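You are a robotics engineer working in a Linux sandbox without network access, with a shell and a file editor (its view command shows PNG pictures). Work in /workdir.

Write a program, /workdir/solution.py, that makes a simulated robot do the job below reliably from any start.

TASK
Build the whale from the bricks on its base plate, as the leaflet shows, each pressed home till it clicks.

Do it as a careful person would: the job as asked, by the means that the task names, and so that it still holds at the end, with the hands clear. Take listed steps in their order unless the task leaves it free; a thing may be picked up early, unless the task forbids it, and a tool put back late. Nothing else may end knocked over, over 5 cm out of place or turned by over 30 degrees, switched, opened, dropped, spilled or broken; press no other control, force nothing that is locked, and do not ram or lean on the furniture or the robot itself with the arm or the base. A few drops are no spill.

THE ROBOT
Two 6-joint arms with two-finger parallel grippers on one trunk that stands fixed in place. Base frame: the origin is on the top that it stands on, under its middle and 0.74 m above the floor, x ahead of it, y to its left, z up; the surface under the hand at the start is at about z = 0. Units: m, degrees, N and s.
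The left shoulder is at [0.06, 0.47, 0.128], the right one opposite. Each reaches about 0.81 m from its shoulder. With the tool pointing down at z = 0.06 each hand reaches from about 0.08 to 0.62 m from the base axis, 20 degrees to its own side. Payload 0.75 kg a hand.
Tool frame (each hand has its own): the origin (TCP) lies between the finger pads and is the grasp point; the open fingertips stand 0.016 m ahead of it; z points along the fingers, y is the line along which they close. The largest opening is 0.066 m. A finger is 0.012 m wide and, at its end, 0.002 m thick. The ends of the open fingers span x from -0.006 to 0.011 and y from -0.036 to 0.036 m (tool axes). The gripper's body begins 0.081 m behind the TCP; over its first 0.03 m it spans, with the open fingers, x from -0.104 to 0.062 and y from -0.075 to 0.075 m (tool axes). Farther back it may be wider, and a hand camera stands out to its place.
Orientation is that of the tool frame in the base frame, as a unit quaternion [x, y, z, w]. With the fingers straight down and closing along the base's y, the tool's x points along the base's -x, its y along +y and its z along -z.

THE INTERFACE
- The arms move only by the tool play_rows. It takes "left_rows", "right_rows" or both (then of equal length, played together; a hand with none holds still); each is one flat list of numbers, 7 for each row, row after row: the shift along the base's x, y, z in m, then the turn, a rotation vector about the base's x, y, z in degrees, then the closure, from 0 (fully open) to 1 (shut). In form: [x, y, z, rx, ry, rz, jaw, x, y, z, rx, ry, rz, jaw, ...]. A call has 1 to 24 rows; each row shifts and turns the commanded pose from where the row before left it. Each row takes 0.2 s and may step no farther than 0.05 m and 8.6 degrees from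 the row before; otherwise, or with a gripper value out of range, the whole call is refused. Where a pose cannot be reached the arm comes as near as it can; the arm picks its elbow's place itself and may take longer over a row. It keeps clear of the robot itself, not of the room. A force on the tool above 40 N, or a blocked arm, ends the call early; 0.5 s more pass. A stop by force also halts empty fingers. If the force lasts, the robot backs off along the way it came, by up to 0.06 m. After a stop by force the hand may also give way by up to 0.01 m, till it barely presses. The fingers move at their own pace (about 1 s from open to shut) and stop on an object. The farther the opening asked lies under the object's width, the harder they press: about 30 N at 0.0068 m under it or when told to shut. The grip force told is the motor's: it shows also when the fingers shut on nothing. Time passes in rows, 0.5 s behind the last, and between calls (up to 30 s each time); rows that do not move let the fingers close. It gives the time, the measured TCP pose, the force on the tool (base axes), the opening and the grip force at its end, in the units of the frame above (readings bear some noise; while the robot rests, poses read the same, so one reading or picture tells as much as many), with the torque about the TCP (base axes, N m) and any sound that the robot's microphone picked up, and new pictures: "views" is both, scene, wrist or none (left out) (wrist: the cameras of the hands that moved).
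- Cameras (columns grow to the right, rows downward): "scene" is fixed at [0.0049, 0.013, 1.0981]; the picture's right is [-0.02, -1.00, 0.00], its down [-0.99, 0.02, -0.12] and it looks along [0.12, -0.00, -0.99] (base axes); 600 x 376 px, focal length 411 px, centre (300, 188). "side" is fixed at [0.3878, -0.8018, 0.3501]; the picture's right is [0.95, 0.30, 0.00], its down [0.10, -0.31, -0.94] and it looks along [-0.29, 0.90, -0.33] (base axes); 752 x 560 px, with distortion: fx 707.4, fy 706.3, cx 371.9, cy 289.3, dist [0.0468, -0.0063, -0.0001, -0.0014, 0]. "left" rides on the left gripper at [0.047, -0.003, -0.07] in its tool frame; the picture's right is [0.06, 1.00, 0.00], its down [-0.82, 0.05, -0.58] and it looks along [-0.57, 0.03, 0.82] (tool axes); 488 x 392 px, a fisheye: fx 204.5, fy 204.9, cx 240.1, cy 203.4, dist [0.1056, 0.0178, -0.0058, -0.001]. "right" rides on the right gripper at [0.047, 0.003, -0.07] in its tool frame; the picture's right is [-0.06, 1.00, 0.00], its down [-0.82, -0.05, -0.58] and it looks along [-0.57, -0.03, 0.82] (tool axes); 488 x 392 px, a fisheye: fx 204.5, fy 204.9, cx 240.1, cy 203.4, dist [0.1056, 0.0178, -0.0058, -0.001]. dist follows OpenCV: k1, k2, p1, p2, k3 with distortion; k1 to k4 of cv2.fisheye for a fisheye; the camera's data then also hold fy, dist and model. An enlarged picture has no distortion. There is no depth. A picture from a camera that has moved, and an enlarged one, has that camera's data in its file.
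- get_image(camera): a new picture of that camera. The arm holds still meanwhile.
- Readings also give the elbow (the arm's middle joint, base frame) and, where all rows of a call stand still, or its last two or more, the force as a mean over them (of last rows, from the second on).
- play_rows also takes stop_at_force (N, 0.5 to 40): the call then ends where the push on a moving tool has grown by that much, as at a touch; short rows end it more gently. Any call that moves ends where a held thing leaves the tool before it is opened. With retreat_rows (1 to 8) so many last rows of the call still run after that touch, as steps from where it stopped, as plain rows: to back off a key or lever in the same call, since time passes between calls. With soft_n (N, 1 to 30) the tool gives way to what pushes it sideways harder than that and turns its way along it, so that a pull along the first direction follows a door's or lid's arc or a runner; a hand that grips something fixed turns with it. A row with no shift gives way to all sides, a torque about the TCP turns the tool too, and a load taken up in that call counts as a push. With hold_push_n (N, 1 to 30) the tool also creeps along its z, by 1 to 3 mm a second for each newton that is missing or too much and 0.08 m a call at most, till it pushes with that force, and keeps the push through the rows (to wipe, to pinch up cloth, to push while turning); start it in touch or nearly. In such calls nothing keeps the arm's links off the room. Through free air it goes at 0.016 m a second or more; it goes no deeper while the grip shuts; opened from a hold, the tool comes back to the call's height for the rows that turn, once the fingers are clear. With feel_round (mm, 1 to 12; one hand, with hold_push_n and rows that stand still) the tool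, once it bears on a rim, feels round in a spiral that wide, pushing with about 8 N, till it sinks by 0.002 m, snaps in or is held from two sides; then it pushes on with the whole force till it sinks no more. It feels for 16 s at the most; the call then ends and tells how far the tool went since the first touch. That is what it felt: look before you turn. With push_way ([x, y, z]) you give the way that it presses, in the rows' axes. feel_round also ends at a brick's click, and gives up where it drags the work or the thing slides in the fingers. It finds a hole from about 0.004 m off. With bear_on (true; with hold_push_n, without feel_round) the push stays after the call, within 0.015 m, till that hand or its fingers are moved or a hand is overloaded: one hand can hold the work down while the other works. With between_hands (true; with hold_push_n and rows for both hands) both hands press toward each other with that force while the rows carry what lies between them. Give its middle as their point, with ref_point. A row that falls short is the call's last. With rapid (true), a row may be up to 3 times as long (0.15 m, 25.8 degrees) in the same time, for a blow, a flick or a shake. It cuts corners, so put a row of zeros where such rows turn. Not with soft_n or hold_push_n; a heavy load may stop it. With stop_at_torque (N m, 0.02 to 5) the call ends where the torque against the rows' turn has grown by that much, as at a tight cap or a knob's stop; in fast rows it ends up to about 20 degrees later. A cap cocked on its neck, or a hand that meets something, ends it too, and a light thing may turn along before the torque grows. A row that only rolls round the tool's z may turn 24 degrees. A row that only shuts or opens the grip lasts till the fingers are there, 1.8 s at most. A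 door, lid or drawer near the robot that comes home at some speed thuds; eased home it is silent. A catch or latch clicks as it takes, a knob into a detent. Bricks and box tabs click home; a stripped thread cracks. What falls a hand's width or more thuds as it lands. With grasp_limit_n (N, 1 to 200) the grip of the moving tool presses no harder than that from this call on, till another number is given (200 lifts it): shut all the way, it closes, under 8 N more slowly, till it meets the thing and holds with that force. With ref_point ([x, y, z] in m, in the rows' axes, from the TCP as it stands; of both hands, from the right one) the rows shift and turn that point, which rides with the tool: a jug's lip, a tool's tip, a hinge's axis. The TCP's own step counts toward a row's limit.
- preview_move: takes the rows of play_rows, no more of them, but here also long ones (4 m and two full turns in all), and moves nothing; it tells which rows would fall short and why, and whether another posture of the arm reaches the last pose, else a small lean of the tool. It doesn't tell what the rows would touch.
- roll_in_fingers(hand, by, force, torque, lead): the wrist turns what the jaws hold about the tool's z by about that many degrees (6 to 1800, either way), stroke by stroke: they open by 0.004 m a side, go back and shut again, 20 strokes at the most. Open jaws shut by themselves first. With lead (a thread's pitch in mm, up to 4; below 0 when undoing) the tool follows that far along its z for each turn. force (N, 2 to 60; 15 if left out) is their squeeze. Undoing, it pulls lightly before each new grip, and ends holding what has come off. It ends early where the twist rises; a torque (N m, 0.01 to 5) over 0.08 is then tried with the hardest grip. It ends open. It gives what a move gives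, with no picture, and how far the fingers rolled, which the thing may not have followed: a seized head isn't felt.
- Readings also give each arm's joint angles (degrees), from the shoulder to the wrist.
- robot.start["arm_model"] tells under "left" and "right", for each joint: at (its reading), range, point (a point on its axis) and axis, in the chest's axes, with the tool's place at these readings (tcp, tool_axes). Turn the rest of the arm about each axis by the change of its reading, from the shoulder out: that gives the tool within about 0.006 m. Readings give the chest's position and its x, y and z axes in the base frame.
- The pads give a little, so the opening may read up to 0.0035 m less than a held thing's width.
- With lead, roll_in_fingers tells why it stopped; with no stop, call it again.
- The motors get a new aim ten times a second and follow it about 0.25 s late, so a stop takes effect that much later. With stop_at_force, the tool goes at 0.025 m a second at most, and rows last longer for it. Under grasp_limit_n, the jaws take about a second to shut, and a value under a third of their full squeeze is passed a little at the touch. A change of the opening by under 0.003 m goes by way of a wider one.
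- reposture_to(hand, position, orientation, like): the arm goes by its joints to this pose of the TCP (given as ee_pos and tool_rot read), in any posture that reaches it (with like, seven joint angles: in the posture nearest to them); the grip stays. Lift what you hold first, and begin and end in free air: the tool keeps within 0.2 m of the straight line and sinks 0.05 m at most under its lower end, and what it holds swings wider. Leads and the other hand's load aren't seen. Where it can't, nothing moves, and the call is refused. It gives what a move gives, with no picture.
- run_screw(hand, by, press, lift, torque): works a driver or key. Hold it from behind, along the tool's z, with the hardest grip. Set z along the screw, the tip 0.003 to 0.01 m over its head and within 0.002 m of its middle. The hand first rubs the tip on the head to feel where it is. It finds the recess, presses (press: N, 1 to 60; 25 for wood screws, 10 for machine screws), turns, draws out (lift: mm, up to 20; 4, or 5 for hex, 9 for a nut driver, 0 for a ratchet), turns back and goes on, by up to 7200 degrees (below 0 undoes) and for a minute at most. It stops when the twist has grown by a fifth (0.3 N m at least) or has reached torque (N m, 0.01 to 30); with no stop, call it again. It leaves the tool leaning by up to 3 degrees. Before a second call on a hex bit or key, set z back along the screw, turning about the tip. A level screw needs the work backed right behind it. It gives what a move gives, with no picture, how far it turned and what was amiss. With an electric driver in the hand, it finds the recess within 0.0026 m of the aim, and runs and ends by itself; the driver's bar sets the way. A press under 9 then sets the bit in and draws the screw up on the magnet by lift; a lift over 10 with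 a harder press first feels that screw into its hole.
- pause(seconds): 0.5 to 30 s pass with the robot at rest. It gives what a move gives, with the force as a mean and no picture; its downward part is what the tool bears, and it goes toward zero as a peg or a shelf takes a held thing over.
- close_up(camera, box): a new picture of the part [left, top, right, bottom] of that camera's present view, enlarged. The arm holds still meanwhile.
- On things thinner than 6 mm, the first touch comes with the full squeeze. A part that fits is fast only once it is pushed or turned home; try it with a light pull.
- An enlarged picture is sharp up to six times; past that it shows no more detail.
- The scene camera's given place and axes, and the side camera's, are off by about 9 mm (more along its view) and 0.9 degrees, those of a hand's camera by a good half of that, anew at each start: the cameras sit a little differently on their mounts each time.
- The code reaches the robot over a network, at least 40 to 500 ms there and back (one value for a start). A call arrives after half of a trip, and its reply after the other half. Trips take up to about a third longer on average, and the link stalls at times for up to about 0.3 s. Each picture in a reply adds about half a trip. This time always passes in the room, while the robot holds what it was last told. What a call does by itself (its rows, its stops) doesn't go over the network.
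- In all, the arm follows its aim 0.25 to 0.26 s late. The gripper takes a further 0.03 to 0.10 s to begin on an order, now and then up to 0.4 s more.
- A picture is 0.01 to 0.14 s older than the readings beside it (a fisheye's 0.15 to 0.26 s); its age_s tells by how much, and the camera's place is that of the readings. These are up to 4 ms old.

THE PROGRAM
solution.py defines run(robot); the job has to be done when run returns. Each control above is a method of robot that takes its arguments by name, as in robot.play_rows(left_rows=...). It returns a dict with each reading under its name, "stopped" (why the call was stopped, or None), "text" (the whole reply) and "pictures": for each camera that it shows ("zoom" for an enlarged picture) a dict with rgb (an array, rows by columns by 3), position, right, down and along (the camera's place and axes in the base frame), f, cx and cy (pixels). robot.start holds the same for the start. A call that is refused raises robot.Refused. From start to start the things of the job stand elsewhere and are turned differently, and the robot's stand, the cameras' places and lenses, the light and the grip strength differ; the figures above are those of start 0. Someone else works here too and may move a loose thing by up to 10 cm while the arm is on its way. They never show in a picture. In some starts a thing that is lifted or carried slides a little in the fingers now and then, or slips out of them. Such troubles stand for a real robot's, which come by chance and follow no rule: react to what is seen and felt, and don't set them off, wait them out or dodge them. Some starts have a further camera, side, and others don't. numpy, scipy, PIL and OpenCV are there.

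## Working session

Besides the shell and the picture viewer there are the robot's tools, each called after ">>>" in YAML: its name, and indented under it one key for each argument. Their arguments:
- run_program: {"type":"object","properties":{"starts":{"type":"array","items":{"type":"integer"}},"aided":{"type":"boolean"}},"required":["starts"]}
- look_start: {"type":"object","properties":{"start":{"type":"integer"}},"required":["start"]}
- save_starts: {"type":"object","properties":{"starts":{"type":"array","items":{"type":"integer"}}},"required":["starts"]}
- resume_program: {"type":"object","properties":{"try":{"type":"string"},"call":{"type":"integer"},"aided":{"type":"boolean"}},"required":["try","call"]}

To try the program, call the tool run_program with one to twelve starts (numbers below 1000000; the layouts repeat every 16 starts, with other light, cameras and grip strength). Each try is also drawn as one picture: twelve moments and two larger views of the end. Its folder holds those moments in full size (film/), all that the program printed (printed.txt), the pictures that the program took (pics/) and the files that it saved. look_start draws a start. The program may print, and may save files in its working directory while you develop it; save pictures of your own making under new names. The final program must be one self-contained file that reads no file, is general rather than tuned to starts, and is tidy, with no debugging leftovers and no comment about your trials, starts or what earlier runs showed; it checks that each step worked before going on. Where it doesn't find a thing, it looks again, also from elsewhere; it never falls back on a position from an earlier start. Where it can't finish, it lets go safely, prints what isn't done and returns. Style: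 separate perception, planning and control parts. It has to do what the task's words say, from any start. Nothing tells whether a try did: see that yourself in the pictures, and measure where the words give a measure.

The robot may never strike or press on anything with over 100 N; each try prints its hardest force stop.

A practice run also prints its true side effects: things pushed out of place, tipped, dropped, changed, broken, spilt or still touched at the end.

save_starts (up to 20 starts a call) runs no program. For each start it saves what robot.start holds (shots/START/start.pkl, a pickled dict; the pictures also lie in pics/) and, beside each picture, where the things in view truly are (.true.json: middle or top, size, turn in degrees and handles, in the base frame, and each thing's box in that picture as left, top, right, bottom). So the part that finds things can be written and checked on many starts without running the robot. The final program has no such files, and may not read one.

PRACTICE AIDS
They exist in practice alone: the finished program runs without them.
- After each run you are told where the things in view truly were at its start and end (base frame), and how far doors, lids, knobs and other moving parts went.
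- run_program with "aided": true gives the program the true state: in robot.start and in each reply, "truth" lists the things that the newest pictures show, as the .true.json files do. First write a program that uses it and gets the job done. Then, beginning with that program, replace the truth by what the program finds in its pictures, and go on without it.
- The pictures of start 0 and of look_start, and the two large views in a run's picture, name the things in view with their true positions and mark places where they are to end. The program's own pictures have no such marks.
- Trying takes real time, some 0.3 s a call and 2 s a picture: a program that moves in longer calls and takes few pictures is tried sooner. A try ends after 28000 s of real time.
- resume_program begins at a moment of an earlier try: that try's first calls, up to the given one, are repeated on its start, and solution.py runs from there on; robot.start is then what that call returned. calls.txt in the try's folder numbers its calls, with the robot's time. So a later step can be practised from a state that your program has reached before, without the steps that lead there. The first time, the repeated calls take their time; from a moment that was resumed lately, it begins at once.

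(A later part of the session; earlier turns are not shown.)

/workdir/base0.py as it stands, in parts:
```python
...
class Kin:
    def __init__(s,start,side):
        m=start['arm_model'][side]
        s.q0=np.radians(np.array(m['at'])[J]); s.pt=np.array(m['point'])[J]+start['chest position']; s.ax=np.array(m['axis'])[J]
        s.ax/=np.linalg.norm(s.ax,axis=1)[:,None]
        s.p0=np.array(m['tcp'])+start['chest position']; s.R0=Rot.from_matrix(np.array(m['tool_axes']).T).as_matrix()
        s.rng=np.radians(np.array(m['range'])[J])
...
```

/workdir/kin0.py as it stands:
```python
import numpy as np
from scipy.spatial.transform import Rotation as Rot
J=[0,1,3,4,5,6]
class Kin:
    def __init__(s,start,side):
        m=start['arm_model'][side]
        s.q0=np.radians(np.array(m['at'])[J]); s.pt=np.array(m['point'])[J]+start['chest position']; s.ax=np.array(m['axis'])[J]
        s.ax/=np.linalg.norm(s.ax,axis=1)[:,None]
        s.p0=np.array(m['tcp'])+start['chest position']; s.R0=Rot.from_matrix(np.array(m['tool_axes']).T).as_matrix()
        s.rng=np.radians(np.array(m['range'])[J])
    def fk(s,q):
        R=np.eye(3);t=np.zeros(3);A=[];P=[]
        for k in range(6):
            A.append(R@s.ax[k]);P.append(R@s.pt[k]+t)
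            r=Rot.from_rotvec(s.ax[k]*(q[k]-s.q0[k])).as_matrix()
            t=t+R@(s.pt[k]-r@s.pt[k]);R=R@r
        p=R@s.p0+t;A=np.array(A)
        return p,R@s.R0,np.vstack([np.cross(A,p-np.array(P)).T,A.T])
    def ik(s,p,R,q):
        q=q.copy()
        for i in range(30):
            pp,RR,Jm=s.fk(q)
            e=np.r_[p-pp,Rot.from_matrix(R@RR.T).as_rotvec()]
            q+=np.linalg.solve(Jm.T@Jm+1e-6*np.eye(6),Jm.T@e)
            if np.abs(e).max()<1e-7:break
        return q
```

View /workdir/v/l.png

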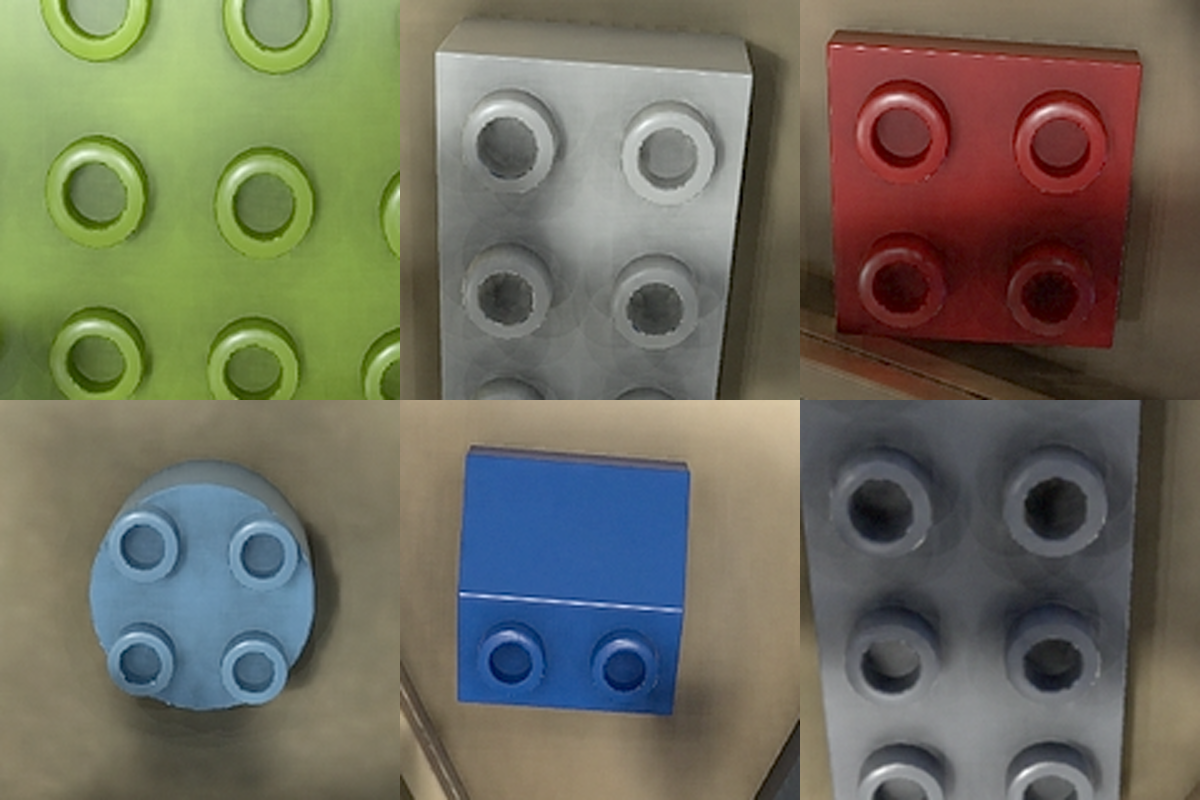

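```bash
mkdir -p /workdir/src; cd /workdir; cat > src/a_geometry.py <<'EOF'
import itertools

import cv2
import numpy as np
from scipy.spatial.transform import Rotation

# =============================================================================
# Geometry: poses are 4x4 matrices, lengths are metres, angles are radians
# =============================================================================

MM = 1e-3
DEG = np.pi / 180


def unit(v):
    v = np.asarray(v, float)
    return v / np.maximum(np.linalg.norm(v, axis=-1, keepdims=True), 1e-12)


def wrap(angle, period=2 * np.pi):
    return (angle + period / 2) % period - period / 2


def rot(vector):
    return cv2.Rodrigues(np.asarray(vector, float))[0]


def rotvec(matrix):
    return Rotation.from_matrix(matrix).as_rotvec()


def pose(position=(0, 0, 0), rotation=None):
    out = np.eye(4)
    out[:3, 3] = position
    if rotation is not None:
        out[:3, :3] = rotation
    return out


def flat_pose(x, y, z, yaw=0.0):
    return pose((x, y, z), rot((0, 0, yaw)))


def inverse(p):
    return pose(-p[:3, :3].T @ p[:3, 3], p[:3, :3].T)


def apply(p, points):
    return np.asarray(points, float) @ p[:3, :3].T + p[:3, 3]


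def yaw_of(p):
    return np.arctan2(p[1, 0], p[0, 0])


def tilt_of(p):
    return np.arccos(np.clip(p[2, 2], -1, 1))


def nudged(p, step):
    """The pose shifted by step[:3] and turned about its own origin by step[3:] (outer axes)."""
    return pose(p[:3, 3] + step[:3], rot(step[3:]) @ p[:3, :3])


def difference(a, b):
    """The step that nudges pose b onto pose a."""
    return np.r_[a[:3, 3] - b[:3, 3], rotvec(a[:3, :3] @ b[:3, :3].T)]


# =============================================================================
# The parts
# =============================================================================

PITCH = 16 * MM
BRICK_H = 19.2 * MM
PLATE_H = 6.4 * MM
STUD_H = 4.2 * MM
STUD_R = 4.7 * MM
HOLE_R = 3.1 * MM
SLOPE_LIP = 6.4 * MM
SEAM = 0.1 * MM


class Shape:
    """A part's form. Origin: middle of its foot; x: its length; a slope falls towards +x."""

    def __init__(self, columns, rows, height, form="box"):
        self.columns, self.rows, self.height, self.form = columns, rows, height, form
        self.half = np.array([columns, rows]) * PITCH / 2 - SEAM
        self.symmetry = 2 * np.pi if form == "slope" else np.pi / 2 if columns == rows else np.pi
        self.studs = PITCH * np.array([(i - (columns - 1) / 2, j - (rows - 1) / 2)
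                                       for i in range(1 if form == "slope" else columns)
                                       for j in range(rows)])
        a, b = self.half
        if form == "round":
            angles = np.arange(24) * np.pi / 12
            ring = a * np.c_[np.cos(angles), np.sin(angles)]
            self.outline = ring
            self.corners = np.r_[np.c_[ring, np.zeros(24)], np.c_[ring, np.full(24, height)]]
            self.planes = np.r_[np.c_[ring / a, np.zeros(24), np.full(24, a)],
                                [[0, 0, 1, height], [0, 0, -1, 0]]]
            self.lines = []
            return
        section = [(-a, 0), (a, 0), (a, height), (-a, height)]
        if form == "slope":
            section[2:3] = [(a, SLOPE_LIP), (0, height)]
        n = len(section)
        self.outline = np.array([(-a, -b), (a, -b), (a, b), (-a, b)])
        self.corners = np.array([(x, y, z) for y in (-b, b) for x, z in section])
        planes, self.lines = [], []
        for k in range(n):
            p, q = self.corners[k], self.corners[(k + 1) % n]
            normal = unit((q[2] - p[2], 0, p[0] - q[0]))
            planes.append(np.r_[normal, normal @ p])
            across = np.array([0, 2 * b, 0])
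            self.lines += [(p, q, k, n), (p + across, q + across, k, n + 1), (p, p + across, k, (k - 1) % n)]
        self.planes = np.array(planes + [(0, -1, 0, b), (0, 1, 0, b)])

    def edges(self, eye, spacing=1.2 * MM):
        """Points on the edges that face the eye, their tangents and their kind (0 body, 1 hole, 2 stud)."""
        points, tangents, kinds = [], [], []

        def add(p, t, kind):
            points.append(p)
            tangents.append(np.broadcast_to(t, p.shape))
            kinds.append(np.full(len(p), kind))

        facing = self.planes[:, :3] @ eye > self.planes[:, 3]
        for p, q, one, other in self.lines:
            if facing[one] or facing[other]:
                count = max(2, int(np.linalg.norm(q - p) / spacing))
                add(p + ((np.arange(count) + 0.5) / count)[:, None] * (q - p), unit(q - p), 0)
        if self.form == "round":
            radial, along = circle(int(2 * np.pi * self.half[0] / spacing))
            near = radial @ eye > self.half[0]
            for level, seen in ((self.height, near | facing[-2]), (0, near | facing[-1])):
                add(radial[seen] * self.half[0] + (0, 0, level), along[seen], 0)
        if eye[2] > self.height + STUD_H:
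            radial, along = circle(max(10, int(2 * np.pi * HOLE_R / spacing)))
            centres = np.c_[self.studs, np.full(len(self.studs), self.height)]
            near = (unit((eye - centres) * (1, 1, 0)) @ radial.T).ravel()
            centres = np.repeat(centres, len(radial), 0)
            radial, along = (np.tile(v, (len(self.studs), 1)) for v in (radial, along))
            add(centres + radial * HOLE_R + (0, 0, STUD_H), along, 1)
            add((centres + radial * STUD_R)[near > 0.1], along[near > 0.1], 2)
            add((centres + radial * (STUD_R - 0.1 * MM) + (0, 0, STUD_H - 0.4 * MM))[near < -0.1],
                along[near < -0.1], 2)
        return np.concatenate(points), np.concatenate(tangents), np.concatenate(kinds)

    def hides(self, eye, points, margin=-0.2 * MM):
        """Which of the points this part, grown by the margin, hides from the eye."""
        hidden = convex_hides(self.planes, eye, points, margin)
        top = self.height + STUD_H + margin
        low = np.flatnonzero(~hidden & (points[:, 2] < top - 0.3 * MM))
        if len(low) and eye[2] > top:
            p = points[low]
            slant = (eye - p)[:, :2] / (eye[2] - p[:, 2:])
            start = p[:, :2] + slant * np.maximum(self.height - p[:, 2:], 0)
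            run = p[:, :2] + slant * (top - p[:, 2:]) - start
            offset = self.studs[None] - start[:, None]
            share = np.clip((offset * run[:, None]).sum(2) / ((run ** 2).sum(1)[:, None] + 1e-12), 0, 1)
            gap = ((offset - share[..., None] * run[:, None]) ** 2).sum(2)
            hidden[low] = gap.min(1) < (STUD_R + margin) ** 2
        return hidden


def circle(count):
    angles = (np.arange(count) + 0.5) * 2 * np.pi / count
    c, s, zero = np.cos(angles), np.sin(angles), np.zeros(count)
    return np.c_[c, s, zero], np.c_[-s, c, zero]


def convex_hides(planes, eye, points, margin):
    """Which sight lines from the points to the eye cross the solid planes[:, :3] @ p <= planes[:, 3]."""
    room = planes[:, 3] + margin - points @ planes[:, :3].T
    rate = (eye - points) @ planes[:, :3].T
    share = room / np.where(np.abs(rate) < 1e-12, 1e-12, rate)
    enter = np.where(rate < 0, share, 0).max(1)
    leave = np.where(rate >= 0, share, 1).min(1)
    return np.maximum(enter, 0) < np.minimum(leave, 1)


class Body:
    """Parts that are fixed to each other: a list of (shape, pose in the body's frame)."""

    def __init__(self, members):
        self.members = list(members)

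    def hides(self, eye, points, margin=-0.2 * MM):
        hidden = np.zeros(len(points), bool)
        for shape, place in self.members:
            back = inverse(place)
            hidden[~hidden] = shape.hides(apply(back, eye), apply(back, points[~hidden]), margin)
        return hidden

    def edges(self, eye, spacing=1.2 * MM):
        found = []
        for shape, place in self.members:
            p, t, kind = shape.edges(apply(inverse(place), eye), spacing)
            found.append((apply(place, p), t @ place[:3, :3].T, kind))
        points, tangents, kinds = (np.concatenate(x) for x in zip(*found))
        seen = ~self.hides(eye, points + unit(eye - points) * 0.1 * MM)
        return points[seen], tangents[seen], kinds[seen]

    def corners(self):
        return np.concatenate([apply(place, shape.corners) for shape, place in self.members])


def single(shape):
    return Body([(shape, np.eye(4))])
EOF
cat > src/b_fit.py <<'EOF'


# =============================================================================
# Perception: pictures and the fit of a known form to their edges
# =============================================================================

class Picture:
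    """A picture with its camera. `frame` is the camera's pose (right, down, along) in the base frame."""

    def __init__(self, data):
        self.rgb = np.ascontiguousarray(data["rgb"])
        self.frame = pose(data["position"], Rotation.from_matrix(
            np.c_[data["right"], data["down"], data["along"]]).as_matrix())
        self.focal = np.array([data["f"], data.get("fy", data["f"])], float)
        self.centre = np.array([data["cx"], data["cy"]], float) - PIXEL_CENTRE
        self.size = np.array(self.rgb.shape[1::-1])
        self.model, self.dist = data.get("model"), data.get("dist")
        self._gradients = {}

    def project(self, points):
        """Pixels of points given in the camera's frame."""
        points = np.asarray(points, float)
        xy, z = points[..., :2], points[..., 2:]
        if self.model == "fisheye":
            radius = np.maximum(np.linalg.norm(xy, axis=-1, keepdims=True), 1e-9)
            angle = np.minimum(np.arctan2(radius, z), 1.5)
            flat = xy / radius * angle * np.polyval([*self.dist[::-1], 1], angle ** 2)
        else:
            flat = xy / np.maximum(z, 1e-3)
            if self.model == "radial":
                square = np.minimum((flat ** 2).sum(-1, keepdims=True), 2)
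                flat = flat * (1 + self.dist[0] * square + self.dist[1] * square ** 2)
        return flat * self.focal + self.centre

    def contains(self, pixels, border=2):
        return ((pixels >= border) & (pixels <= self.size - 1 - border)).all(-1)

    def gradients(self, blur):
        """Gradients along x and y of the three colours, on a scale where shade and light count alike."""
        if blur not in self._gradients:
            tone = np.log(cv2.GaussianBlur(self.rgb.astype(np.float32), (0, 0), blur) + 12)
            self._gradients[blur] = [cv2.Sobel(tone, cv2.CV_32F, *d, scale=blur / 8) for d in ((1, 0), (0, 1))]
        return self._gradients[blur]


PIXEL_CENTRE = 0.5
WEAK_EDGE = 0.025


def sample(image, pixels):
    pixels = np.asarray(pixels, np.float32)
    return cv2.remap(image, pixels[..., 0], pixels[..., 1], cv2.INTER_LINEAR, borderMode=cv2.BORDER_REPLICATE)


class Fit:
    """Where a body lies in a camera's frame, and how well its edges bear that out."""

    def __init__(self, place, score=0.0, count=0, information=None, kind_scores=(0, 0, 0)):
        self.pose, self.score, self.count = place, score, count
        self.information, self.kind_scores = information, kind_scores


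def visible_edges(picture, body, place, hidden, spacing):
    points, tangents, kinds = body.edges(inverse(place)[:3, 3], spacing)
    seen = apply(place, points)
    keep = picture.contains(picture.project(seen), 3)
    if hidden is not None:
        keep[keep] = ~hidden(seen[keep])
    return points[keep], tangents[keep], kinds[keep]


def edge_candidates(picture, pixels, normals, reach, blur):
    """Along each normal: the offsets of the picture's edges and how much each one counts."""
    steps = np.arange(-np.ceil(reach) - 1, np.ceil(reach) + 1.01, 0.5 if reach < 5 else 1.0)
    grid = pixels[:, None] + steps[:, None] * normals[:, None]
    gx, gy = (sample(g, grid) for g in picture.gradients(blur))
    nx, ny = normals[:, None, :1].astype(np.float32), normals[:, None, 1:].astype(np.float32)
    across = np.sqrt(((gx * nx + gy * ny) ** 2).sum(2))
    along = np.sqrt(((gx * ny - gy * nx) ** 2).sum(2))
    left, middle, right = across[:, :-2], across[:, 1:-1], across[:, 2:]
    peak = (middle > left) & (middle >= right)
    shift = 0.5 * (left - right) / np.minimum(left + right - 2 * middle, -1e-9)
    clean = np.maximum(middle - 1.5 * along[:, 1:-1], 0)
    strength = np.where(peak, clean ** 2 / (clean ** 2 + WEAK_EDGE ** 2), 0)
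    strength *= np.sqrt(middle / (across.max(1, keepdims=True) + 1e-9))
    return steps[1:-1] + np.clip(shift, -1, 1) * (steps[1] - steps[0]), strength


def fit_edges(picture, body, place, spread, hidden=None, prior=None, widths=(1.2, 0.6, 0.3, 0.15), spacing=1.2):
    """Pull the body's pose (camera frame) onto the picture's edges, searching ever narrower (widths in mm).

    `spread` is the 6x6 information of the prior pose; `hidden` tells which points other things cover.
    """
    prior = place if prior is None else prior
    scale = picture.focal[0] / np.linalg.norm(place[:3, 3]) * MM
    for width in widths:
        sigma = max(width * scale, 0.6)
        points, tangents, kinds = visible_edges(picture, body, place, hidden, spacing * MM)
        if len(points) < 20:
            return Fit(place)
        seen = apply(place, points)
        pixels = picture.project(seen)
        normals = unit(picture.project(seen + 1e-4 * tangents @ place[:3, :3].T) - pixels) @ [[0, 1], [-1, 0]]
        offsets, strength = edge_candidates(picture, pixels, normals, 3 * sigma, 1.0 if sigma < 2.5 else 1.5)
        slope = np.stack([((picture.project(seen + 1e-5 * axis) - pixels) * normals).sum(1) / 1e-5
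                          for axis in np.eye(3)], 1)
        jacobian = np.c_[slope, np.cross(seen - place[:3, 3], slope)]
        moved, away = np.zeros(6), difference(place, prior)
        for _ in range(10):
            miss = offsets - (jacobian @ moved)[:, None]
            match = strength * np.exp(-0.5 * (miss / sigma) ** 2)
            share = match / (match.sum(1, keepdims=True) + 0.25)
            weight = 1 / (2.0 * sigma) ** 2
            information = weight * (jacobian.T * share.sum(1)) @ jacobian
            moved += np.linalg.solve(information + spread,
                                     weight * jacobian.T @ (share * miss).sum(1) - spread @ (away + moved))
        place = nudged(place, moved)
    best = match.max(1)
    kind_scores = [best[kinds == k].mean() if (kinds == k).any() else 0.0 for k in range(3)]
    return Fit(place, best.mean(), len(best), information, kind_scores)


def information_of(shift, turn, axes=np.eye(3)):
    """Information matrix of a pose known within `shift` and `turn` along and about the given axes."""
    out = np.zeros((6, 6))
    out[:3, :3] = (axes / np.broadcast_to(shift, 3) ** 2) @ axes.T
    out[3:, 3:] = (axes / np.broadcast_to(turn, 3) ** 2) @ axes.T
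    return out


def direction_field(image):
    """Edge directions of a picture as a two-channel field, alike for either polarity."""
    tone = np.log(cv2.GaussianBlur(image.astype(np.float32), (0, 0), 0.8) + 12)
    gx, gy = (cv2.Sobel(tone, cv2.CV_32F, *d, scale=1 / 8) for d in ((1, 0), (0, 1)))
    xx, yy, xy = (gx * gx).sum(2), (gy * gy).sum(2), (gx * gy).sum(2)
    norm = xx + yy + (2 * WEAK_EDGE) ** 2
    return np.dstack([(xx - yy) / norm, 2 * xy / norm])


def search_edges(picture, body, place, level, reach, yaws, lifts=(0.0,), hidden=None, cell=0.6 * MM, keep=3):
    """Best poses of the body, slid up to `reach` in its plane, turned by `yaws` and raised by `lifts`.

    The picture is laid out on the plane `level` above the body's foot and matched with the body's edges.
    """
    eye = inverse(place)[:3, 3]
    radius = 1.1 * np.linalg.norm(body.corners()[:, :2], axis=1).max() + 8 * MM
    inner, slide = int(radius / cell), int(reach / cell)
    axis = np.arange(-inner - slide, inner + slide + 1) * cell
    ground = apply(place, np.dstack([*np.meshgrid(axis, axis), np.full((len(axis),) * 2, level)]))
    pixels = picture.project(ground)
    scale = picture.focal[0] / np.linalg.norm(place[:3, 3]) * cell
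    source = cv2.GaussianBlur(picture.rgb, (0, 0), 0.35 * scale) if scale > 1.5 else picture.rgb
    field = direction_field(sample(source, pixels))
    valid = picture.contains(pixels)
    if hidden is not None:
        coarse = ground[::3, ::3]
        covered = hidden(coarse.reshape(-1, 3)).reshape(coarse.shape[:2])
        valid &= ~np.repeat(np.repeat(covered, 3, 0), 3, 1)[:len(axis), :len(axis)]
    field = cv2.GaussianBlur(field * valid[..., None], (0, 0), 0.7)
    found = []
    for yaw in yaws:
        turn = flat_pose(0, 0, 0, yaw)
        points, tangents, _ = body.edges(apply(inverse(turn), eye), 1.5 * cell)
        for lift in lifts:
            raised = unit(eye) * lift
            a, b = (apply(turn, p) + raised - eye for p in (points, points + 1e-4 * tangents))
            a, b = (eye[:2] + v[:, :2] * (level - eye[2]) / v[:, 2:] for v in (a, b))
            t = unit(b - a)
            index = np.clip(np.round(a / cell).astype(int) + inner, 0, 2 * inner)
            template = np.zeros((2 * inner + 1, 2 * inner + 1, 2), np.float32)
            np.add.at(template, (index[:, 1], index[:, 0]),
                      np.c_[t[:, 1] ** 2 - t[:, 0] ** 2, -2 * t[:, 0] * t[:, 1]] / len(a))
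            scores = cv2.matchTemplate(field, template, cv2.TM_CCORR)
            for _ in range(min(keep, 2)):
                _, score, _, at = cv2.minMaxLoc(scores)
                shift = np.r_[(np.array(at) - slide) * cell, 0] * (1 - raised[2] / (eye[2] - level))
                found.append((score, place @ pose(shift + raised) @ turn))
                cv2.circle(scores, at, int(4 * MM / cell), -1.0, -1)
    found.sort(key=lambda item: -item[0])
    return found[:keep]
EOF
cat > dev.py <<'EOF'
import glob,pickle,time,os
import numpy as np
np.set_printoptions(linewidth=220,suppress=True,precision=2)
for f in sorted(glob.glob('/workdir/src/[a-y]_*.py')): exec(compile(open(f).read(),f,'exec'),globals())
def shape_of(n):
    if 'base' in n: return Shape(10,6,PLATE_H)
    h=PLATE_H if 'plate' in n else BRICK_H
    if 'round' in n: return Shape(2,2,h,'round')
    if 'slop' in n: return Shape(2,2,h,'slope')
    return Shape(6 if 'six' in n else 4 if 'four' in n else 3 if 'three' in n else 2,2,h)
def draw(pic,items,s=1,gamma=0.7):
    im=cv2.resize(((pic.rgb/255.)**gamma*255).astype(np.uint8),None,fx=s,fy=s,interpolation=cv2.INTER_CUBIC)
    for body,T,hid in items:
        P,_,k=visible_edges(pic,body,T,hid,1.2*MM)
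        for p in (pic.project(apply(T,P))+.5)*s-.5: cv2.circle(im,tuple(np.round(p*16).astype(int)),8,(255,0,255),-1,cv2.LINE_AA,4)
    return im
def sheet(ims,cols,name='v/l.png',size=None):
    if size: ims=[cv2.resize(i,(size,size),interpolation=cv2.INTER_AREA) for i in ims]
    h=max(i.shape[0] for i in ims);w=max(i.shape[1] for i in ims)
    ims=[np.pad(i,((0,h-i.shape[0]),(0,w-i.shape[1]),(0,0))) for i in ims]
    while len(ims)%cols: ims.append(ims[0]*0)
    cv2.imwrite(name,np.vstack([np.hstack(ims[i:i+cols]) for i in range(0,len(ims),cols)])[:,:,::-1])
def last(n=1): return sorted(glob.glob('/workdir/runs/*'),key=os.path.getmtime)[-n]
EOF
cat > t1.py <<'EOF'
from dev import *
L=pickle.load(open('runs/007_start2/log.pkl','rb'))+pickle.load(open('runs/007_start4/log.pkl','rb'))
ims=[];out=[]
for i,(side,t,r,z) in enumerate(L):
    pic=Picture(z);sh=shape_of(t['name']);b=single(sh)
    W=flat_pose(*t['centre'][:2],t['foot_top_z'][0],t['yaw']*DEG);T=inverse(pic.frame)@W
    t0=time.time()
    c=search_edges(pic,b,T,sh.height,0.025 if 'base' not in t['name'] else 0.012,np.arange(-9,10,3)*DEG+0,(-0.008,0,0.008))
    if sh.form=='slope': c+=search_edges(pic,b,T,sh.height,0.025,np.arange(171,190,3)*DEG+0,(-0.008,0,0.008))
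    t1=time.time()
    fs=[fit_edges(pic,b,p,information_of(0.01,5*DEG)) for _,p in c]
    f=max(fs,key=lambda f:f.score)
    Wf=pic.frame@f.pose
    sd=np.sqrt(np.diag(np.linalg.inv(f.information)))
    tool=pose(r[side+'_ee_pos'],Rotation.from_quat(r[side+'_tool_rot']).as_matrix())
    d=difference(Wf,W)
    print(i,side[0],t['name'][:20].ljust(20),'%.2f %.2f'%(c[0][0],f.score),np.array(f.kind_scores),d[:3]*1e3,d[3:]/DEG,'sd %.2f %.2f'%(sd[:3].max()*1e3,sd[3:].max()/DEG),'%.1f %.1f'%(t1-t0,time.time()-t1))
    ims.append(draw(pic,[(b,f.pose,None)])); out.append(f)
pickle.dump([(f.pose,f.score) for f in out],open('v/fits1.pkl','wb'))
sheet(ims[1:24:2],4,size=400)
EOF
python3 t1.py
```

```text
0 l light green base pla 0.45 0.62 [0.76 0.67 0.54] [ 6.01 -5.26 -9.6 ] [ 0.32 -3.72  0.41] sd 0.04 0.06 0.5 0.3
1 l light green base pla 0.43 0.58 [0.67 0.6  0.54] [ 4.31 -5.35 -9.66] [ 0.34 -3.58  0.24] sd 0.04 0.05 0.4 0.3
2 l white two-by-four br 0.67 0.65 [0.87 0.62 0.32] [  6.7   -8.72 -10.12] [-0.78 -3.41 -0.43] sd 0.16 0.30 0.2 0.1
3 l white two-by-four br 0.65 0.65 [0.87 0.58 0.34] [ 5.03 -9.18 -9.23] [-1.07 -3.14 -0.67] sd 0.14 0.30 0.1 0.1
4 l white two-by-three b 0.68 0.69 [0.87 0.57 0.45] [ 8.51 -3.64 -7.94] [ 0.53 -4.02 -0.15] sd 0.18 0.32 0.1 0.1
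5 l white two-by-three b 0.67 0.67 [0.84 0.6  0.4 ] [ 6.67 -3.94 -9.41] [ 0.47 -3.93 -0.3 ] sd 0.17 0.33 0.1 0.1
6 l red two-by-two build 0.69 0.66 [0.76 0.66 0.44] [  4.73  -5.92 -12.16] [-0.5  -3.42 -0.71] sd 0.28 0.61 0.1 0.1
7 l red two-by-two build 0.64 0.68 [0.82 0.62 0.44] [  2.61  -4.47 -11.65] [-0.32 -3.69 -0.91] sd 0.24 0.59 0.1 0.1
8 l blue two-by-four bui 0.75 0.68 [0.86 0.63 0.44] [ 6.03  6.37 -6.78] [ 2.59 -2.12 -0.55] sd 0.17 0.38 0.1 0.1
9 l blue two-by-four bui 0.72 0.68 [0.84 0.65 0.46] [ 4.97  4.58 -5.83] [ 2.4  -2.26 -0.77] sd 0.15 0.35 0.1 0.1
10 l blue two-by-two slop 0.80 0.81 [0.88 0.83 0.42] [ 8.95  4.42 -6.92] [ 1.43 -3.09 -0.8 ] sd 0.33 0.61 0.2 0.1
11 l blue two-by-two slop 0.79 0.79 [0.87 0.8  0.29] [ 8.71  4.6  -5.75] [ 1.54 -2.93 -0.78] sd 0.41 0.77 0.2 0.1
12 l grey two-by-four bui 0.71 0.74 [0.87 0.79 0.49] [  9.71  -2.18 -10.21] [ 1.05 -4.98  0.01] sd 0.21 0.54 0.1 0.1
13 l grey two-by-four bui 0.70 0.72 [0.83 0.79 0.47] [ 7.88 -2.6  -9.61] [ 1.35 -4.77 -0.14] sd 0.20 0.54 0.1 0.1
14 l blue two-by-two slop 0.80 0.78 [0.84 0.78 0.4 ] [ 9.62  6.55 -5.96] [ 2.43 -3.06 -0.34] sd 0.46 0.69 0.2 0.1
15 l blue two-by-two slop 0.81 0.78 [0.86 0.76 0.38] [ 8.22  5.19 -6.34] [ 2.52 -3.08 -0.43] sd 0.42 0.78 0.2 0.1
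16 l light blue round bri 0.77 0.66 [0.71 0.8  0.45] [10.77  0.26 -8.2 ] [ 1.14 -4.93  0.09] sd 0.47 0.41 0.1 0.1
17 l light blue round bri 0.75 0.65 [0.71 0.76 0.43] [ 9.95 -0.75 -8.65] [ 0.97 -5.32 -0.14] sd 0.44 0.45 0.1 0.1
18 r grey two-by-six buil 0.57 0.55 [0.7  0.52 0.38] [ 1.84  1.31 -4.65] [ 0.71  0.62 -1.88] sd 0.10 0.28 0.2 0.1
19 r grey two-by-six buil 0.53 0.48 [0.63 0.37 0.38] [ 2.34  1.07 -4.19] [ 0.17  0.5  -1.9 ] sd 0.09 0.26 0.2 0.1
20 r blue two-by-four bri 0.69 0.56 [0.65 0.62 0.35] [ 1.45  2.97 -4.89] [ 1.1  -0.17 -0.85] sd 0.14 0.30 0.1 0.1
21 r blue two-by-four bri 0.65 0.57 [0.65 0.59 0.39] [ 0.91  3.47 -4.14] [ 0.18  0.91 -1.05] sd 0.12 0.24 0.2 0.1
22 r blue two-by-two bric 0.76 0.63 [0.8  0.57 0.26] [ 2.23  2.37 -5.64] [ 0.26  1.15 -0.95] sd 0.23 0.36 0.1 0.1
23 r blue two-by-two bric 0.76 0.62 [0.77 0.55 0.27] [ 3.25  2.84 -6.88] [ 0.4   0.82 -1.13] sd 0.20 0.37 0.1 0.1
24 r white round plate    0.75 0.52 [0.59 0.51 0.41] [ 1.79 -2.66 -6.62] [-0.96 -0.15 -1.28] sd 0.34 0.58 0.1 0.1
25 r white round plate    0.69 0.53 [0.64 0.51 0.36] [ 1.97 -2.69 -6.02] [-1.48  0.21 -1.81] sd 0.30 0.57 0.1 0.1
26 l white two-by-four br 0.73 0.68 [0.91 0.45 0.5 ] [-4.27 -8.97  0.47] [-1.97  0.15  3.48] sd 0.10 0.25 0.1 0.1
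27 l white two-by-four br 0.68 0.66 [0.91 0.39 0.49] [-3.85 -7.78  0.62] [-1.82  0.09  3.65] sd 0.10 0.24 0.1 0.1
28 l white two-by-three b 0.71 0.68 [0.91 0.41 0.5 ] [-7.65 -8.78  1.49] [-2.4   0.41  3.23] sd 0.13 0.27 0.1 0.1
29 l white two-by-three b 0.68 0.65 [0.86 0.42 0.44] [-6.87 -7.49  1.19] [-2.23  0.19  3.44] sd 0.12 0.27 0.1 0.1
30 l grey two-by-six buil 0.64 0.54 [0.82 0.44 0.33] [-4.75 -1.26  1.86] [-2.05  1.27  2.61] sd 0.10 0.29 0.2 0.1
31 l grey two-by-six buil 0.59 0.50 [0.79 0.42 0.23] [-4.18 -0.83  1.91] [-2.28  1.29  2.71] sd 0.08 0.25 0.2 0.1
32 l blue two-by-four bui 0.71 0.57 [0.65 0.58 0.43] [-12.07  -3.51   2.36] [-1.92  2.4   3.51] sd 0.14 0.34 0.1 0.1
33 l blue two-by-four bui 0.68 0.58 [0.71 0.58 0.39] [-10.7   -3.56   2.07] [-1.56  2.11  3.7 ] sd 0.12 0.31 0.1 0.1
34 l blue two-by-two slop 0.73 0.74 [0.82 0.51 0.41] [ 1.83 -1.07 -0.64] [-2.16 -0.45  4.19] sd 0.24 0.27 0.2 0.1
35 l blue two-by-two slop 0.73 0.71 [0.79 0.54 0.38] [ 1.74  0.04 -0.8 ] [-2.19 -0.57  4.28] sd 0.20 0.27 0.2 0.1
36 l grey two-by-four bui 0.69 0.56 [0.71 0.43 0.43] [-4.17 -3.78  0.78] [-2.    1.03  3.51] sd 0.16 0.36 0.2 0.1
37 l grey two-by-four bui 0.66 0.51 [0.71 0.38 0.31] [-3.01 -2.45  0.75] [-1.97  0.57  3.71] sd 0.14 0.33 0.2 0.1
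38 l blue two-by-two slop 0.68 0.68 [0.73 0.63 0.39] [-10.14  -9.05   1.16] [-1.1   1.65  3.35] sd 0.19 0.23 0.2 0.1
39 l blue two-by-two slop 0.66 0.64 [0.68 0.73 0.29] [-9.11 -8.51  1.52] [-0.86  1.32  3.4 ] sd 0.16 0.23 0.2 0.1
40 l light blue round bri 0.77 0.61 [0.74 0.56 0.42] [-7.17 -7.86  0.44] [-1.43  0.24  3.07] sd 0.24 0.29 0.1 0.1
41 l light blue round bri 0.75 0.56 [0.7  0.47 0.41] [-6.44 -6.76  1.33] [-1.55  0.57  3.35] sd 0.20 0.30 0.1 0.1
42 r light green base pla 0.40 0.51 [0.82 0.39 0.55] [-1.96 11.74  4.7 ] [-2.71 -1.47 -3.05] sd 0.05 0.07 0.6 0.3
43 r light green base pla 0.37 0.40 [0.41 0.31 0.49] [-2.92 13.07  4.79] [-2.6  -1.39 -2.89] sd 0.05 0.06 0.5 0.3
44 r red two-by-two build 0.74 0.63 [0.76 0.61 0.38] [ -4.38 -11.13   3.58] [-2.67 -0.4  -2.69] sd 0.25 0.55 0.1 0.1
45 r red two-by-two build 0.73 0.65 [0.82 0.46 0.45] [-4.63 -9.23  3.77] [-2.19 -0.33 -2.49] sd 0.21 0.50 0.1 0.1
46 r blue two-by-four bri 0.71 0.54 [0.72 0.5  0.26] [  5.45 -16.12   3.83] [-1.93 -0.02 -2.92] sd 0.11 0.27 0.2 0.1
47 r blue two-by-four bri 0.69 0.49 [0.66 0.44 0.24] [  5.44 -14.31   3.93] [-1.98  0.05 -2.88] sd 0.09 0.24 0.2 0.1
48 r blue two-by-two bric 0.74 0.65 [0.73 0.64 0.43] [  0.36 -12.38   4.16] [-2.47 -1.65 -3.5 ] sd 0.21 0.33 0.1 0.1
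49 r blue two-by-two bric 0.77 0.61 [0.72 0.52 0.39] [ -0.69 -10.99   4.46] [-2.47 -1.34 -3.29] sd 0.18 0.35 0.1 0.1
50 r white round plate    0.71 0.46 [0.57 0.44 0.31] [  9.05 -15.06   3.88] [-0.72 -0.78 -2.19] sd 0.28 0.57 0.1 0.1
51 r white round plate    0.71 0.44 [0.59 0.41 0.24] [  8.21 -13.9    4.2 ] [-0.3  -0.68 -2.06] sd 0.24 0.56 0.1 0.1
```

```bash
cd /workdir; cat > t2.py <<'EOF'
import dev
from dev import *
L=pickle.load(open('runs/007_start2/log.pkl','rb'))+pickle.load(open('runs/007_start4/log.pkl','rb'))
F=pickle.load(open('v/fits1.pkl','rb'))
pics=[Picture(l[3]) for l in L]
def ev(sel,**kw):
    old={k:getattr(dev,k) for k in kw}
    for k,v in kw.items(): setattr(dev,k,v*MM)
    S=[]
    for i in sel:
        f=fit_edges(pics[i],single(shape_of(L[i][1]['name'])),F[i][0],information_of(0.01,5*DEG),widths=(0.3,0.2,0.12))
        S.append([f.score,*f.kind_scores])
    for k,v in old.items(): setattr(dev,k,v)
    return np.round(np.mean(S,0),3).tolist()
al=list(range(1,52,2)); sl=[i for i in range(52) if 'slop' in L[i][1]['name']]
br=[i for i in range(52) if L[i][1]['name'].endswith('brick')]; pl=[i for i in range(52) if L[i][1]['name'].endswith('plate') and 'base' not in L[i][1]['name']]
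for k,vs,sel in (('HOLE_R',(2.9,3.0,3.1,3.2,3.3,3.4),al),('STUD_R',(4.5,4.6,4.7,4.8,4.9),al),('STUD_H',(3.8,4,4.2,4.4,4.6,4.8),al),('SEAM',(0,.1,.2,.3),al),('SLOPE_LIP',(3,4,5,6,7,8,9.6),sl),('BRICK_H',(18.6,19.2,19.8),br),('PLATE_H',(5.8,6.4,7),pl)):
    for v in vs: print(k,v,ev(sel,**{k:v}))
EOF
python3 t2.py
```

```text
HOLE_R 2.9 [0.669, 0.729, 0.765, 0.388]
HOLE_R 3.0 [0.655, 0.735, 0.72, 0.385]
HOLE_R 3.1 [0.607, 0.743, 0.545, 0.379]
HOLE_R 3.2 [0.561, 0.747, 0.376, 0.369]
HOLE_R 3.3 [0.524, 0.742, 0.281, 0.355]
HOLE_R 3.4 [0.503, 0.74, 0.214, 0.346]
STUD_R 4.5 [0.577, 0.751, 0.557, 0.231]
STUD_R 4.6 [0.591, 0.753, 0.553, 0.296]
STUD_R 4.7 [0.607, 0.743, 0.545, 0.379]
STUD_R 4.8 [0.617, 0.74, 0.543, 0.431]
STUD_R 4.9 [0.615, 0.747, 0.546, 0.413]
STUD_H 3.8 [0.594, 0.729, 0.552, 0.335]
STUD_H 4 [0.601, 0.738, 0.555, 0.353]
STUD_H 4.2 [0.607, 0.743, 0.545, 0.379]
STUD_H 4.4 [0.612, 0.747, 0.533, 0.408]
STUD_H 4.6 [0.616, 0.751, 0.52, 0.433]
STUD_H 4.8 [0.617, 0.752, 0.507, 0.452]
SEAM 0 [0.595, 0.725, 0.546, 0.344]
SEAM 0.1 [0.607, 0.743, 0.545, 0.379]
SEAM 0.2 [0.609, 0.748, 0.52, 0.417]
SEAM 0.3 [0.608, 0.747, 0.493, 0.446]
SLOPE_LIP 3 [0.622, 0.648, 0.692, 0.381]
SLOPE_LIP 4 [0.64, 0.67, 0.706, 0.374]
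SLOPE_LIP 5 [0.683, 0.729, 0.69, 0.373]
SLOPE_LIP 6 [0.719, 0.776, 0.69, 0.377]
SLOPE_LIP 7 [0.755, 0.827, 0.693, 0.361]
SLOPE_LIP 8 [0.723, 0.791, 0.665, 0.35]
SLOPE_LIP 9.6 [0.628, 0.663, 0.668, 0.356]
BRICK_H 18.6 [0.657, 0.788, 0.593, 0.383]
BRICK_H 19.2 [0.656, 0.787, 0.593, 0.38]
BRICK_H 19.8 [0.649, 0.776, 0.59, 0.379]
PLATE_H 5.8 [0.593, 0.749, 0.537, 0.393]
PLATE_H 6.4 [0.584, 0.734, 0.537, 0.386]
PLATE_H 7 [0.571, 0.71, 0.538, 0.38]
```

```bash
cd /workdir; cat > t3.py <<'EOF'
exec(open('t2.py').read().split('for k,vs,sel')[0])
cur=dict(HOLE_R=2.9,STUD_R=4.8,STUD_H=4.5,SEAM=.1,SLOPE_LIP=7,BRICK_H=19.2,PLATE_H=6.4)
for rnd in range(2):
  for k,st,sel in (('HOLE_R',.05,al),('STUD_R',.05,al),('STUD_H',.15,al),('SEAM',.05,al),('SLOPE_LIP',.3,sl),('BRICK_H',.2,br),('PLATE_H',.2,pl)):
    vs=[cur[k]+st*j for j in (-2,-1,0,1,2)]
    r=[ev(sel,**{**cur,k:v}) for v in vs]
    cur[k]=round(vs[int(np.argmax([x[0] for x in r]))],3); print(k,cur[k],[x[0] for x in r],max(r))
EOF
python3 t3.py
```

```text
HOLE_R 2.9 [0.663, 0.681, 0.69, 0.686, 0.671] [0.69, 0.748, 0.767, 0.446]
STUD_R 4.8 [0.683, 0.688, 0.69, 0.689, 0.682] [0.69, 0.748, 0.767, 0.446]
STUD_H 4.5 [0.683, 0.689, 0.69, 0.686, 0.677] [0.69, 0.748, 0.767, 0.446]
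SEAM 0.2 [0.664, 0.678, 0.69, 0.696, 0.699] [0.699, 0.753, 0.78, 0.466]
SLOPE_LIP 7.0 [0.755, 0.762, 0.768, 0.767, 0.756] [0.768, 0.829, 0.749, 0.395]
BRICK_H 19.0 [0.733, 0.734, 0.734, 0.733, 0.734] [0.734, 0.789, 0.802, 0.464]
PLATE_H 6.0 [0.689, 0.686, 0.682, 0.679, 0.676] [0.689, 0.757, 0.762, 0.491]
HOLE_R 2.9 [0.677, 0.695, 0.702, 0.697, 0.679] [0.702, 0.761, 0.78, 0.466]
STUD_R 4.8 [0.694, 0.7, 0.702, 0.696, 0.688] [0.702, 0.761, 0.78, 0.466]
STUD_H 4.2 [0.708, 0.707, 0.702, 0.691, 0.676] [0.708, 0.756, 0.8, 0.47]
SEAM 0.25 [0.687, 0.699, 0.708, 0.711, 0.709] [0.711, 0.758, 0.806, 0.478]
SLOPE_LIP 7.0 [0.76, 0.768, 0.771, 0.766, 0.755] [0.771, 0.828, 0.773, 0.399]
BRICK_H 19.0 [0.737, 0.738, 0.739, 0.739, 0.737] [0.739, 0.788, 0.825, 0.471]
PLATE_H 5.6 [0.702, 0.702, 0.698, 0.696, 0.691] [0.702, 0.767, 0.785, 0.501]
```

```bash
cd /workdir; sed -i 's/^STUD_R = .*/STUD_R = 4.8 * MM/; s/^HOLE_R = .*/HOLE_R = 2.9 * MM/; s/^SLOPE_LIP = .*/SLOPE_LIP = 7.0 * MM/; s/^SEAM = .*/SEAM = 0.25 * MM/' src/a_geometry.py; python3 t1.py > /dev/null; cat > t4.py <<'EOF'
from dev import *
from kin0 import Kin,J
from scipy.optimize import least_squares
L=pickle.load(open('runs/007_start2/log.pkl','rb'))+pickle.load(open('runs/007_start4/log.pkl','rb'))
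F=pickle.load(open('v/fits1.pkl','rb'))
for st,rng in ((2,range(26)),(4,range(26,52))):
  S=pickle.load(open(f'shots/{st}/start.pkl','rb'))
  for side in ('left','right'):
    K=Kin(S,side);D=[]
    for i in rng:
        s,t,r,z=L[i]
        if s!=side or i in (38,39): continue
        tool=pose(r[side+'_ee_pos'],Rotation.from_quat(r[side+'_tool_rot']).as_matrix())
        q=K.ik(tool[:3,3],tool[:3,:3],np.radians(np.array(r[side+'_joint angles'])[J]))
        D.append((q,inverse(tool)@Picture(z).frame,F[i][0],flat_pose(*t['centre'][:2],t['foot_top_z'][0],t['yaw']*DEG)))
    print('mount',np.mean([d[1][:3,3] for d in D],0)*1e3,np.std([d[1][:3,3] for d in D],0)*1e3,rotvec(D[0][1][:3,:3])/DEG)
    for flex in (0,1):
        def res(x,raw=False):
            o=[]
            for q,M,T,W in D:
                _,_,Jm=K.fk(q)
                dq=x[:6].copy(); dq[1:3]+=flex*x[12:14]*Jm[2,1:3]
                p,R,_=K.fk(q+dq);o.append(difference(pose(p,R)@nudged(M,x[6:12])@T,W))
            o=np.array(o)
            if raw: return o
            return np.r_[(o/([.0007]*3+[.4*DEG]*3)).ravel(),x[:6]/(3*DEG),x[6:9]/.003,x[9:12]/(.4*DEG),x[12:]/.05]
        x=least_squares(res,np.zeros(14),loss='soft_l1').x;o=res(x,True)
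        print(st,side,'dq',x[:6]/DEG,'cam',x[6:9]*1e3,x[9:12]/DEG,'flex',x[12:]/DEG,'rms',o[:,:3].std(0)*1e3,o[:,3:].std(0)/DEG)
EOF
python3 t4.py
```

```text
mount [ 46.96  -2.77 -69.43] [0.16 0.25 0.33] [-28.   -26.61  83.58]
2 left dq [-1.25 -0.53 -0.77  2.49  2.63 -1.69] cam [-1.45 -0.41 -1.2 ] [0.2  0.93 0.03] flex [0. 0.] rms [1.14 1.28 1.69] [0.29 0.77 0.26]
2 left dq [-1.25 -0.54 -0.8   2.49  2.62 -1.69] cam [-1.46 -0.43 -1.23] [0.2  0.94 0.03] flex [-0.02 -0.15] rms [1.13 1.29 1.68] [0.29 0.77 0.26]
mount [ 47.11   3.24 -69.64] [0.38 0.21 0.39] [-26.79 -28.52  90.24]
2 right dq [-0.06 -0.46  0.43 -0.13 -0.63 -1.26] cam [ 2.99  1.29 -3.76] [ 0.53  0.26 -0.04] flex [0. 0.] rms [0.27 0.35 0.79] [0.42 0.21 0.38]
2 right dq [-0.05 -0.79  0.77 -0.17 -0.48 -1.23] cam [ 2.9   1.33 -2.86] [ 0.51  0.32 -0.04] flex [-0.59  1.47] rms [0.25 0.34 0.77] [0.41 0.22 0.38]
mount [ 47.46  -2.68 -69.1 ] [0.18 0.43 0.29] [-28.05 -26.46  83.57]
4 left dq [ 0.25  0.21 -0.11 -1.85  0.51 -2.35] cam [-4.84 -0.91  0.64] [-0.5   0.27  0.05] flex [0. 0.] rms [1.18 2.2  0.7 ] [0.28 0.25 0.27]
4 left dq [ 0.26  0.52  0.23 -1.87  0.49 -2.34] cam [-4.66 -0.83 -0.02] [-0.48  0.25  0.05] flex [0.39 1.46] rms [1.21 2.12 0.67] [0.25 0.24 0.27]
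mount [ 47.41   2.53 -69.52] [0.36 0.33 0.25] [-26.8  -28.59  90.15]
4 right dq [-0.07 -0.08  1.19  2.13 -2.75 -3.96] cam [-5.58  5.89 -0.03] [ 0.13  0.32 -0.09] flex [0. 0.] rms [0.97 5.18 0.29] [0.26 0.13 0.28]
4 right dq [-0.07 -0.07  1.17  2.13 -2.75 -3.96] cam [-5.58  5.89 -0.06] [ 0.13  0.32 -0.09] flex [ 0.02 -0.11] rms [0.97 5.18 0.29] [0.26 0.13 0.28]
```

```bash
cd /workdir; cat > t5.py <<'EOF'
from dev import *
L=pickle.load(open('runs/005_start2/log.pkl','rb'))
sh=shape_of('base');b=single(sh);W=flat_pose(.304,.008,.008,174*DEG)
for i,(cp,cq,z,r) in enumerate(L):
    pic=Picture(z['pictures']['zoom']);T=inverse(pic.frame)@W
    c=search_edges(pic,b,T,sh.height,0.022,np.arange(-3,4,3)*DEG,(-0.008,0,0.008),cell=1e-3,keep=4)
    f=max([fit_edges(pic,b,p,information_of(0.01,5*DEG),widths=(2,1.2,.6,.3,.15)) for _,p in c],key=lambda f:f.score)
    tool=pose(z['left_ee_pos'],Rotation.from_quat(z['left_tool_rot']).as_matrix()) if 'left_ee_pos' in z else None
    if i==0: print(list(z)); M=inverse(pose(r['left_ee_pos'],Rotation.from_quat(r['left_tool_rot']).as_matrix()))@pic.frame
    tt=W@inverse(f.pose)@inverse(M); tr=pic.frame@inverse(M)
    d=difference(tt,tr)
    print(i,'%.2f'%f.score,cp*1e3,'read',tr[:3,3]*1e3,'true-read',d[:3]*1e3,d[3:]/DEG)
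EOF
python3 t5.py
```

```text
['stopped', 'text', '1.62 times; it has an f, cx and cy of its own', 'pictures']
0 0.66 [300.  10. 120.] read [298.6  11.6 115.7] true-read [ 0.31  6.67 10.31] [-0.35  3.62 -0.63]
1 0.66 [300.  10.  70.] read [299.16  12.17  77.33] true-read [-0.74  5.71  9.57] [-0.17  3.51 -0.32]
2 0.66 [300.  10.  70.] read [298.91  12.25  76.6 ] true-read [-0.48  5.57  8.14] [-0.33  3.41 -0.29]
3 0.66 [301.  10.  70.] read [298.79  12.38  76.29] true-read [-0.39  5.51  8.24] [-0.33  3.42 -0.29]
4 0.66 [302.  10.  70.] read [298.74  12.99  74.29] true-read [-0.43  5.1   8.03] [-0.34  3.42 -0.3 ]
5 0.66 [303.  10.  70.] read [298.65  13.24  74.14] true-read [-0.45  5.12  8.1 ] [-0.41  3.38 -0.27]
6 0.66 [304.  10.  70.] read [298.93  13.34  73.92] true-read [-0.74  5.26  7.83] [-0.32  3.44 -0.29]
7 0.66 [303.  10.  70.] read [299.14  13.23  73.93] true-read [-0.61  5.39  7.84] [-0.33  3.44 -0.28]
8 0.66 [302.  10.  70.] read [299.16  13.06  73.64] true-read [-0.42  5.34  8.09] [-0.34  3.43 -0.29]
9 0.66 [301.  10.  70.] read [299.17  13.03  73.55] true-read [-0.38  5.27  8.07] [-0.33  3.41 -0.29]
10 0.66 [300.  10.  70.] read [299.19  12.91  73.45] true-read [-0.39  5.31  8.06] [-0.32  3.41 -0.29]
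11 0.66 [300.  11.  70.] read [299.18  13.13  72.45] true-read [-0.52  5.25  8.22] [-0.31  3.41 -0.27]
12 0.66 [300.  12.  70.] read [298.34  14.29  70.36] true-read [-0.29  5.24  8.34] [-0.36  3.41 -0.26]
13 0.65 [300.  13.  70.] read [297.68  15.61  68.07] true-read [-0.33  5.17  8.44] [-0.35  3.42 -0.25]
14 0.65 [300.  14.  70.] read [297.41  16.55  66.82] true-read [-0.36  4.83  8.64] [-0.36  3.4  -0.24]
15 0.64 [300.  13.  70.] read [297.28  16.7   66.91] true-read [-0.51  5.21  7.95] [-0.31  3.43 -0.23]
16 0.64 [300.  12.  70.] read [297.02  17.03  67.07] true-read [-0.39  5.14  7.91] [-0.36  3.42 -0.22]
17 0.65 [300.  11.  70.] read [297.14  16.9   67.18] true-read [-0.5   5.26  8.04] [-0.34  3.43 -0.22]
18 0.65 [300.  10.  70.] read [297.78  15.73  69.17] true-read [-0.62  5.45  7.79] [-0.32  3.44 -0.23]
19 0.65 [300.  10.  71.] read [297.87  15.44  70.26] true-read [-0.53  5.34  7.79] [-0.31  3.44 -0.25]
20 0.65 [300.  10.  72.] read [297.88  15.44  70.47] true-read [-0.51  5.19  8.21] [-0.34  3.43 -0.25]
21 0.65 [300.  10.  73.] read [297.39  15.89  70.92] true-read [-0.28  5.13  7.9 ] [-0.32  3.44 -0.24]
22 0.65 [300.  10.  74.] read [297.49  15.58  72.02] true-read [-0.32  5.22  8.05] [-0.3   3.44 -0.25]
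23 0.65 [300.  10.  73.] read [297.62  15.45  72.13] true-read [-0.39  5.18  8.28] [-0.31  3.45 -0.26]
24 0.65 [300.  10.  72.] read [298.14  14.57  72.3 ] true-read [-0.62  5.52  8.18] [-0.26  3.46 -0.26]
25 0.65 [300.  10.  71.] read [298.15  14.55  72.31] true-read [-0.52  5.25  8.2 ] [-0.32  3.43 -0.26]
26 0.66 [300.  10.  70.] read [298.53  13.52  72.32] true-read [-0.47  5.5   8.15] [-0.26  3.46 -0.27]
27 0.65 [300.  10.  70.] read [300.05  16.    72.83] true-read [1.59 3.05 8.16] [-0.66  3.3  -1.2 ]
28 0.68 [300.  10.  70.] read [300.    15.03  73.38] true-read [4.27 3.82 7.67] [-0.35  3.05 -0.25]
29 0.67 [300.  10.  70.] read [296.45  12.77  63.33] true-read [-0.39  5.41  8.08] [-0.26  3.43  0.65]
30 0.59 [300.  10.  70.] read [295.85  14.82  66.54] true-read [0.54 8.41 8.44] [0.14 3.39 0.46]
31 0.60 [300.  10.  70.] read [296.81  14.6   72.45] true-read [3.95 8.89 8.9 ] [0.17 3.18 0.39]
32 0.67 [300.  10.  70.] read [300.53  15.02  63.5 ] true-read [-0.36  5.58  8.12] [-0.39  3.43 -0.6 ]
```

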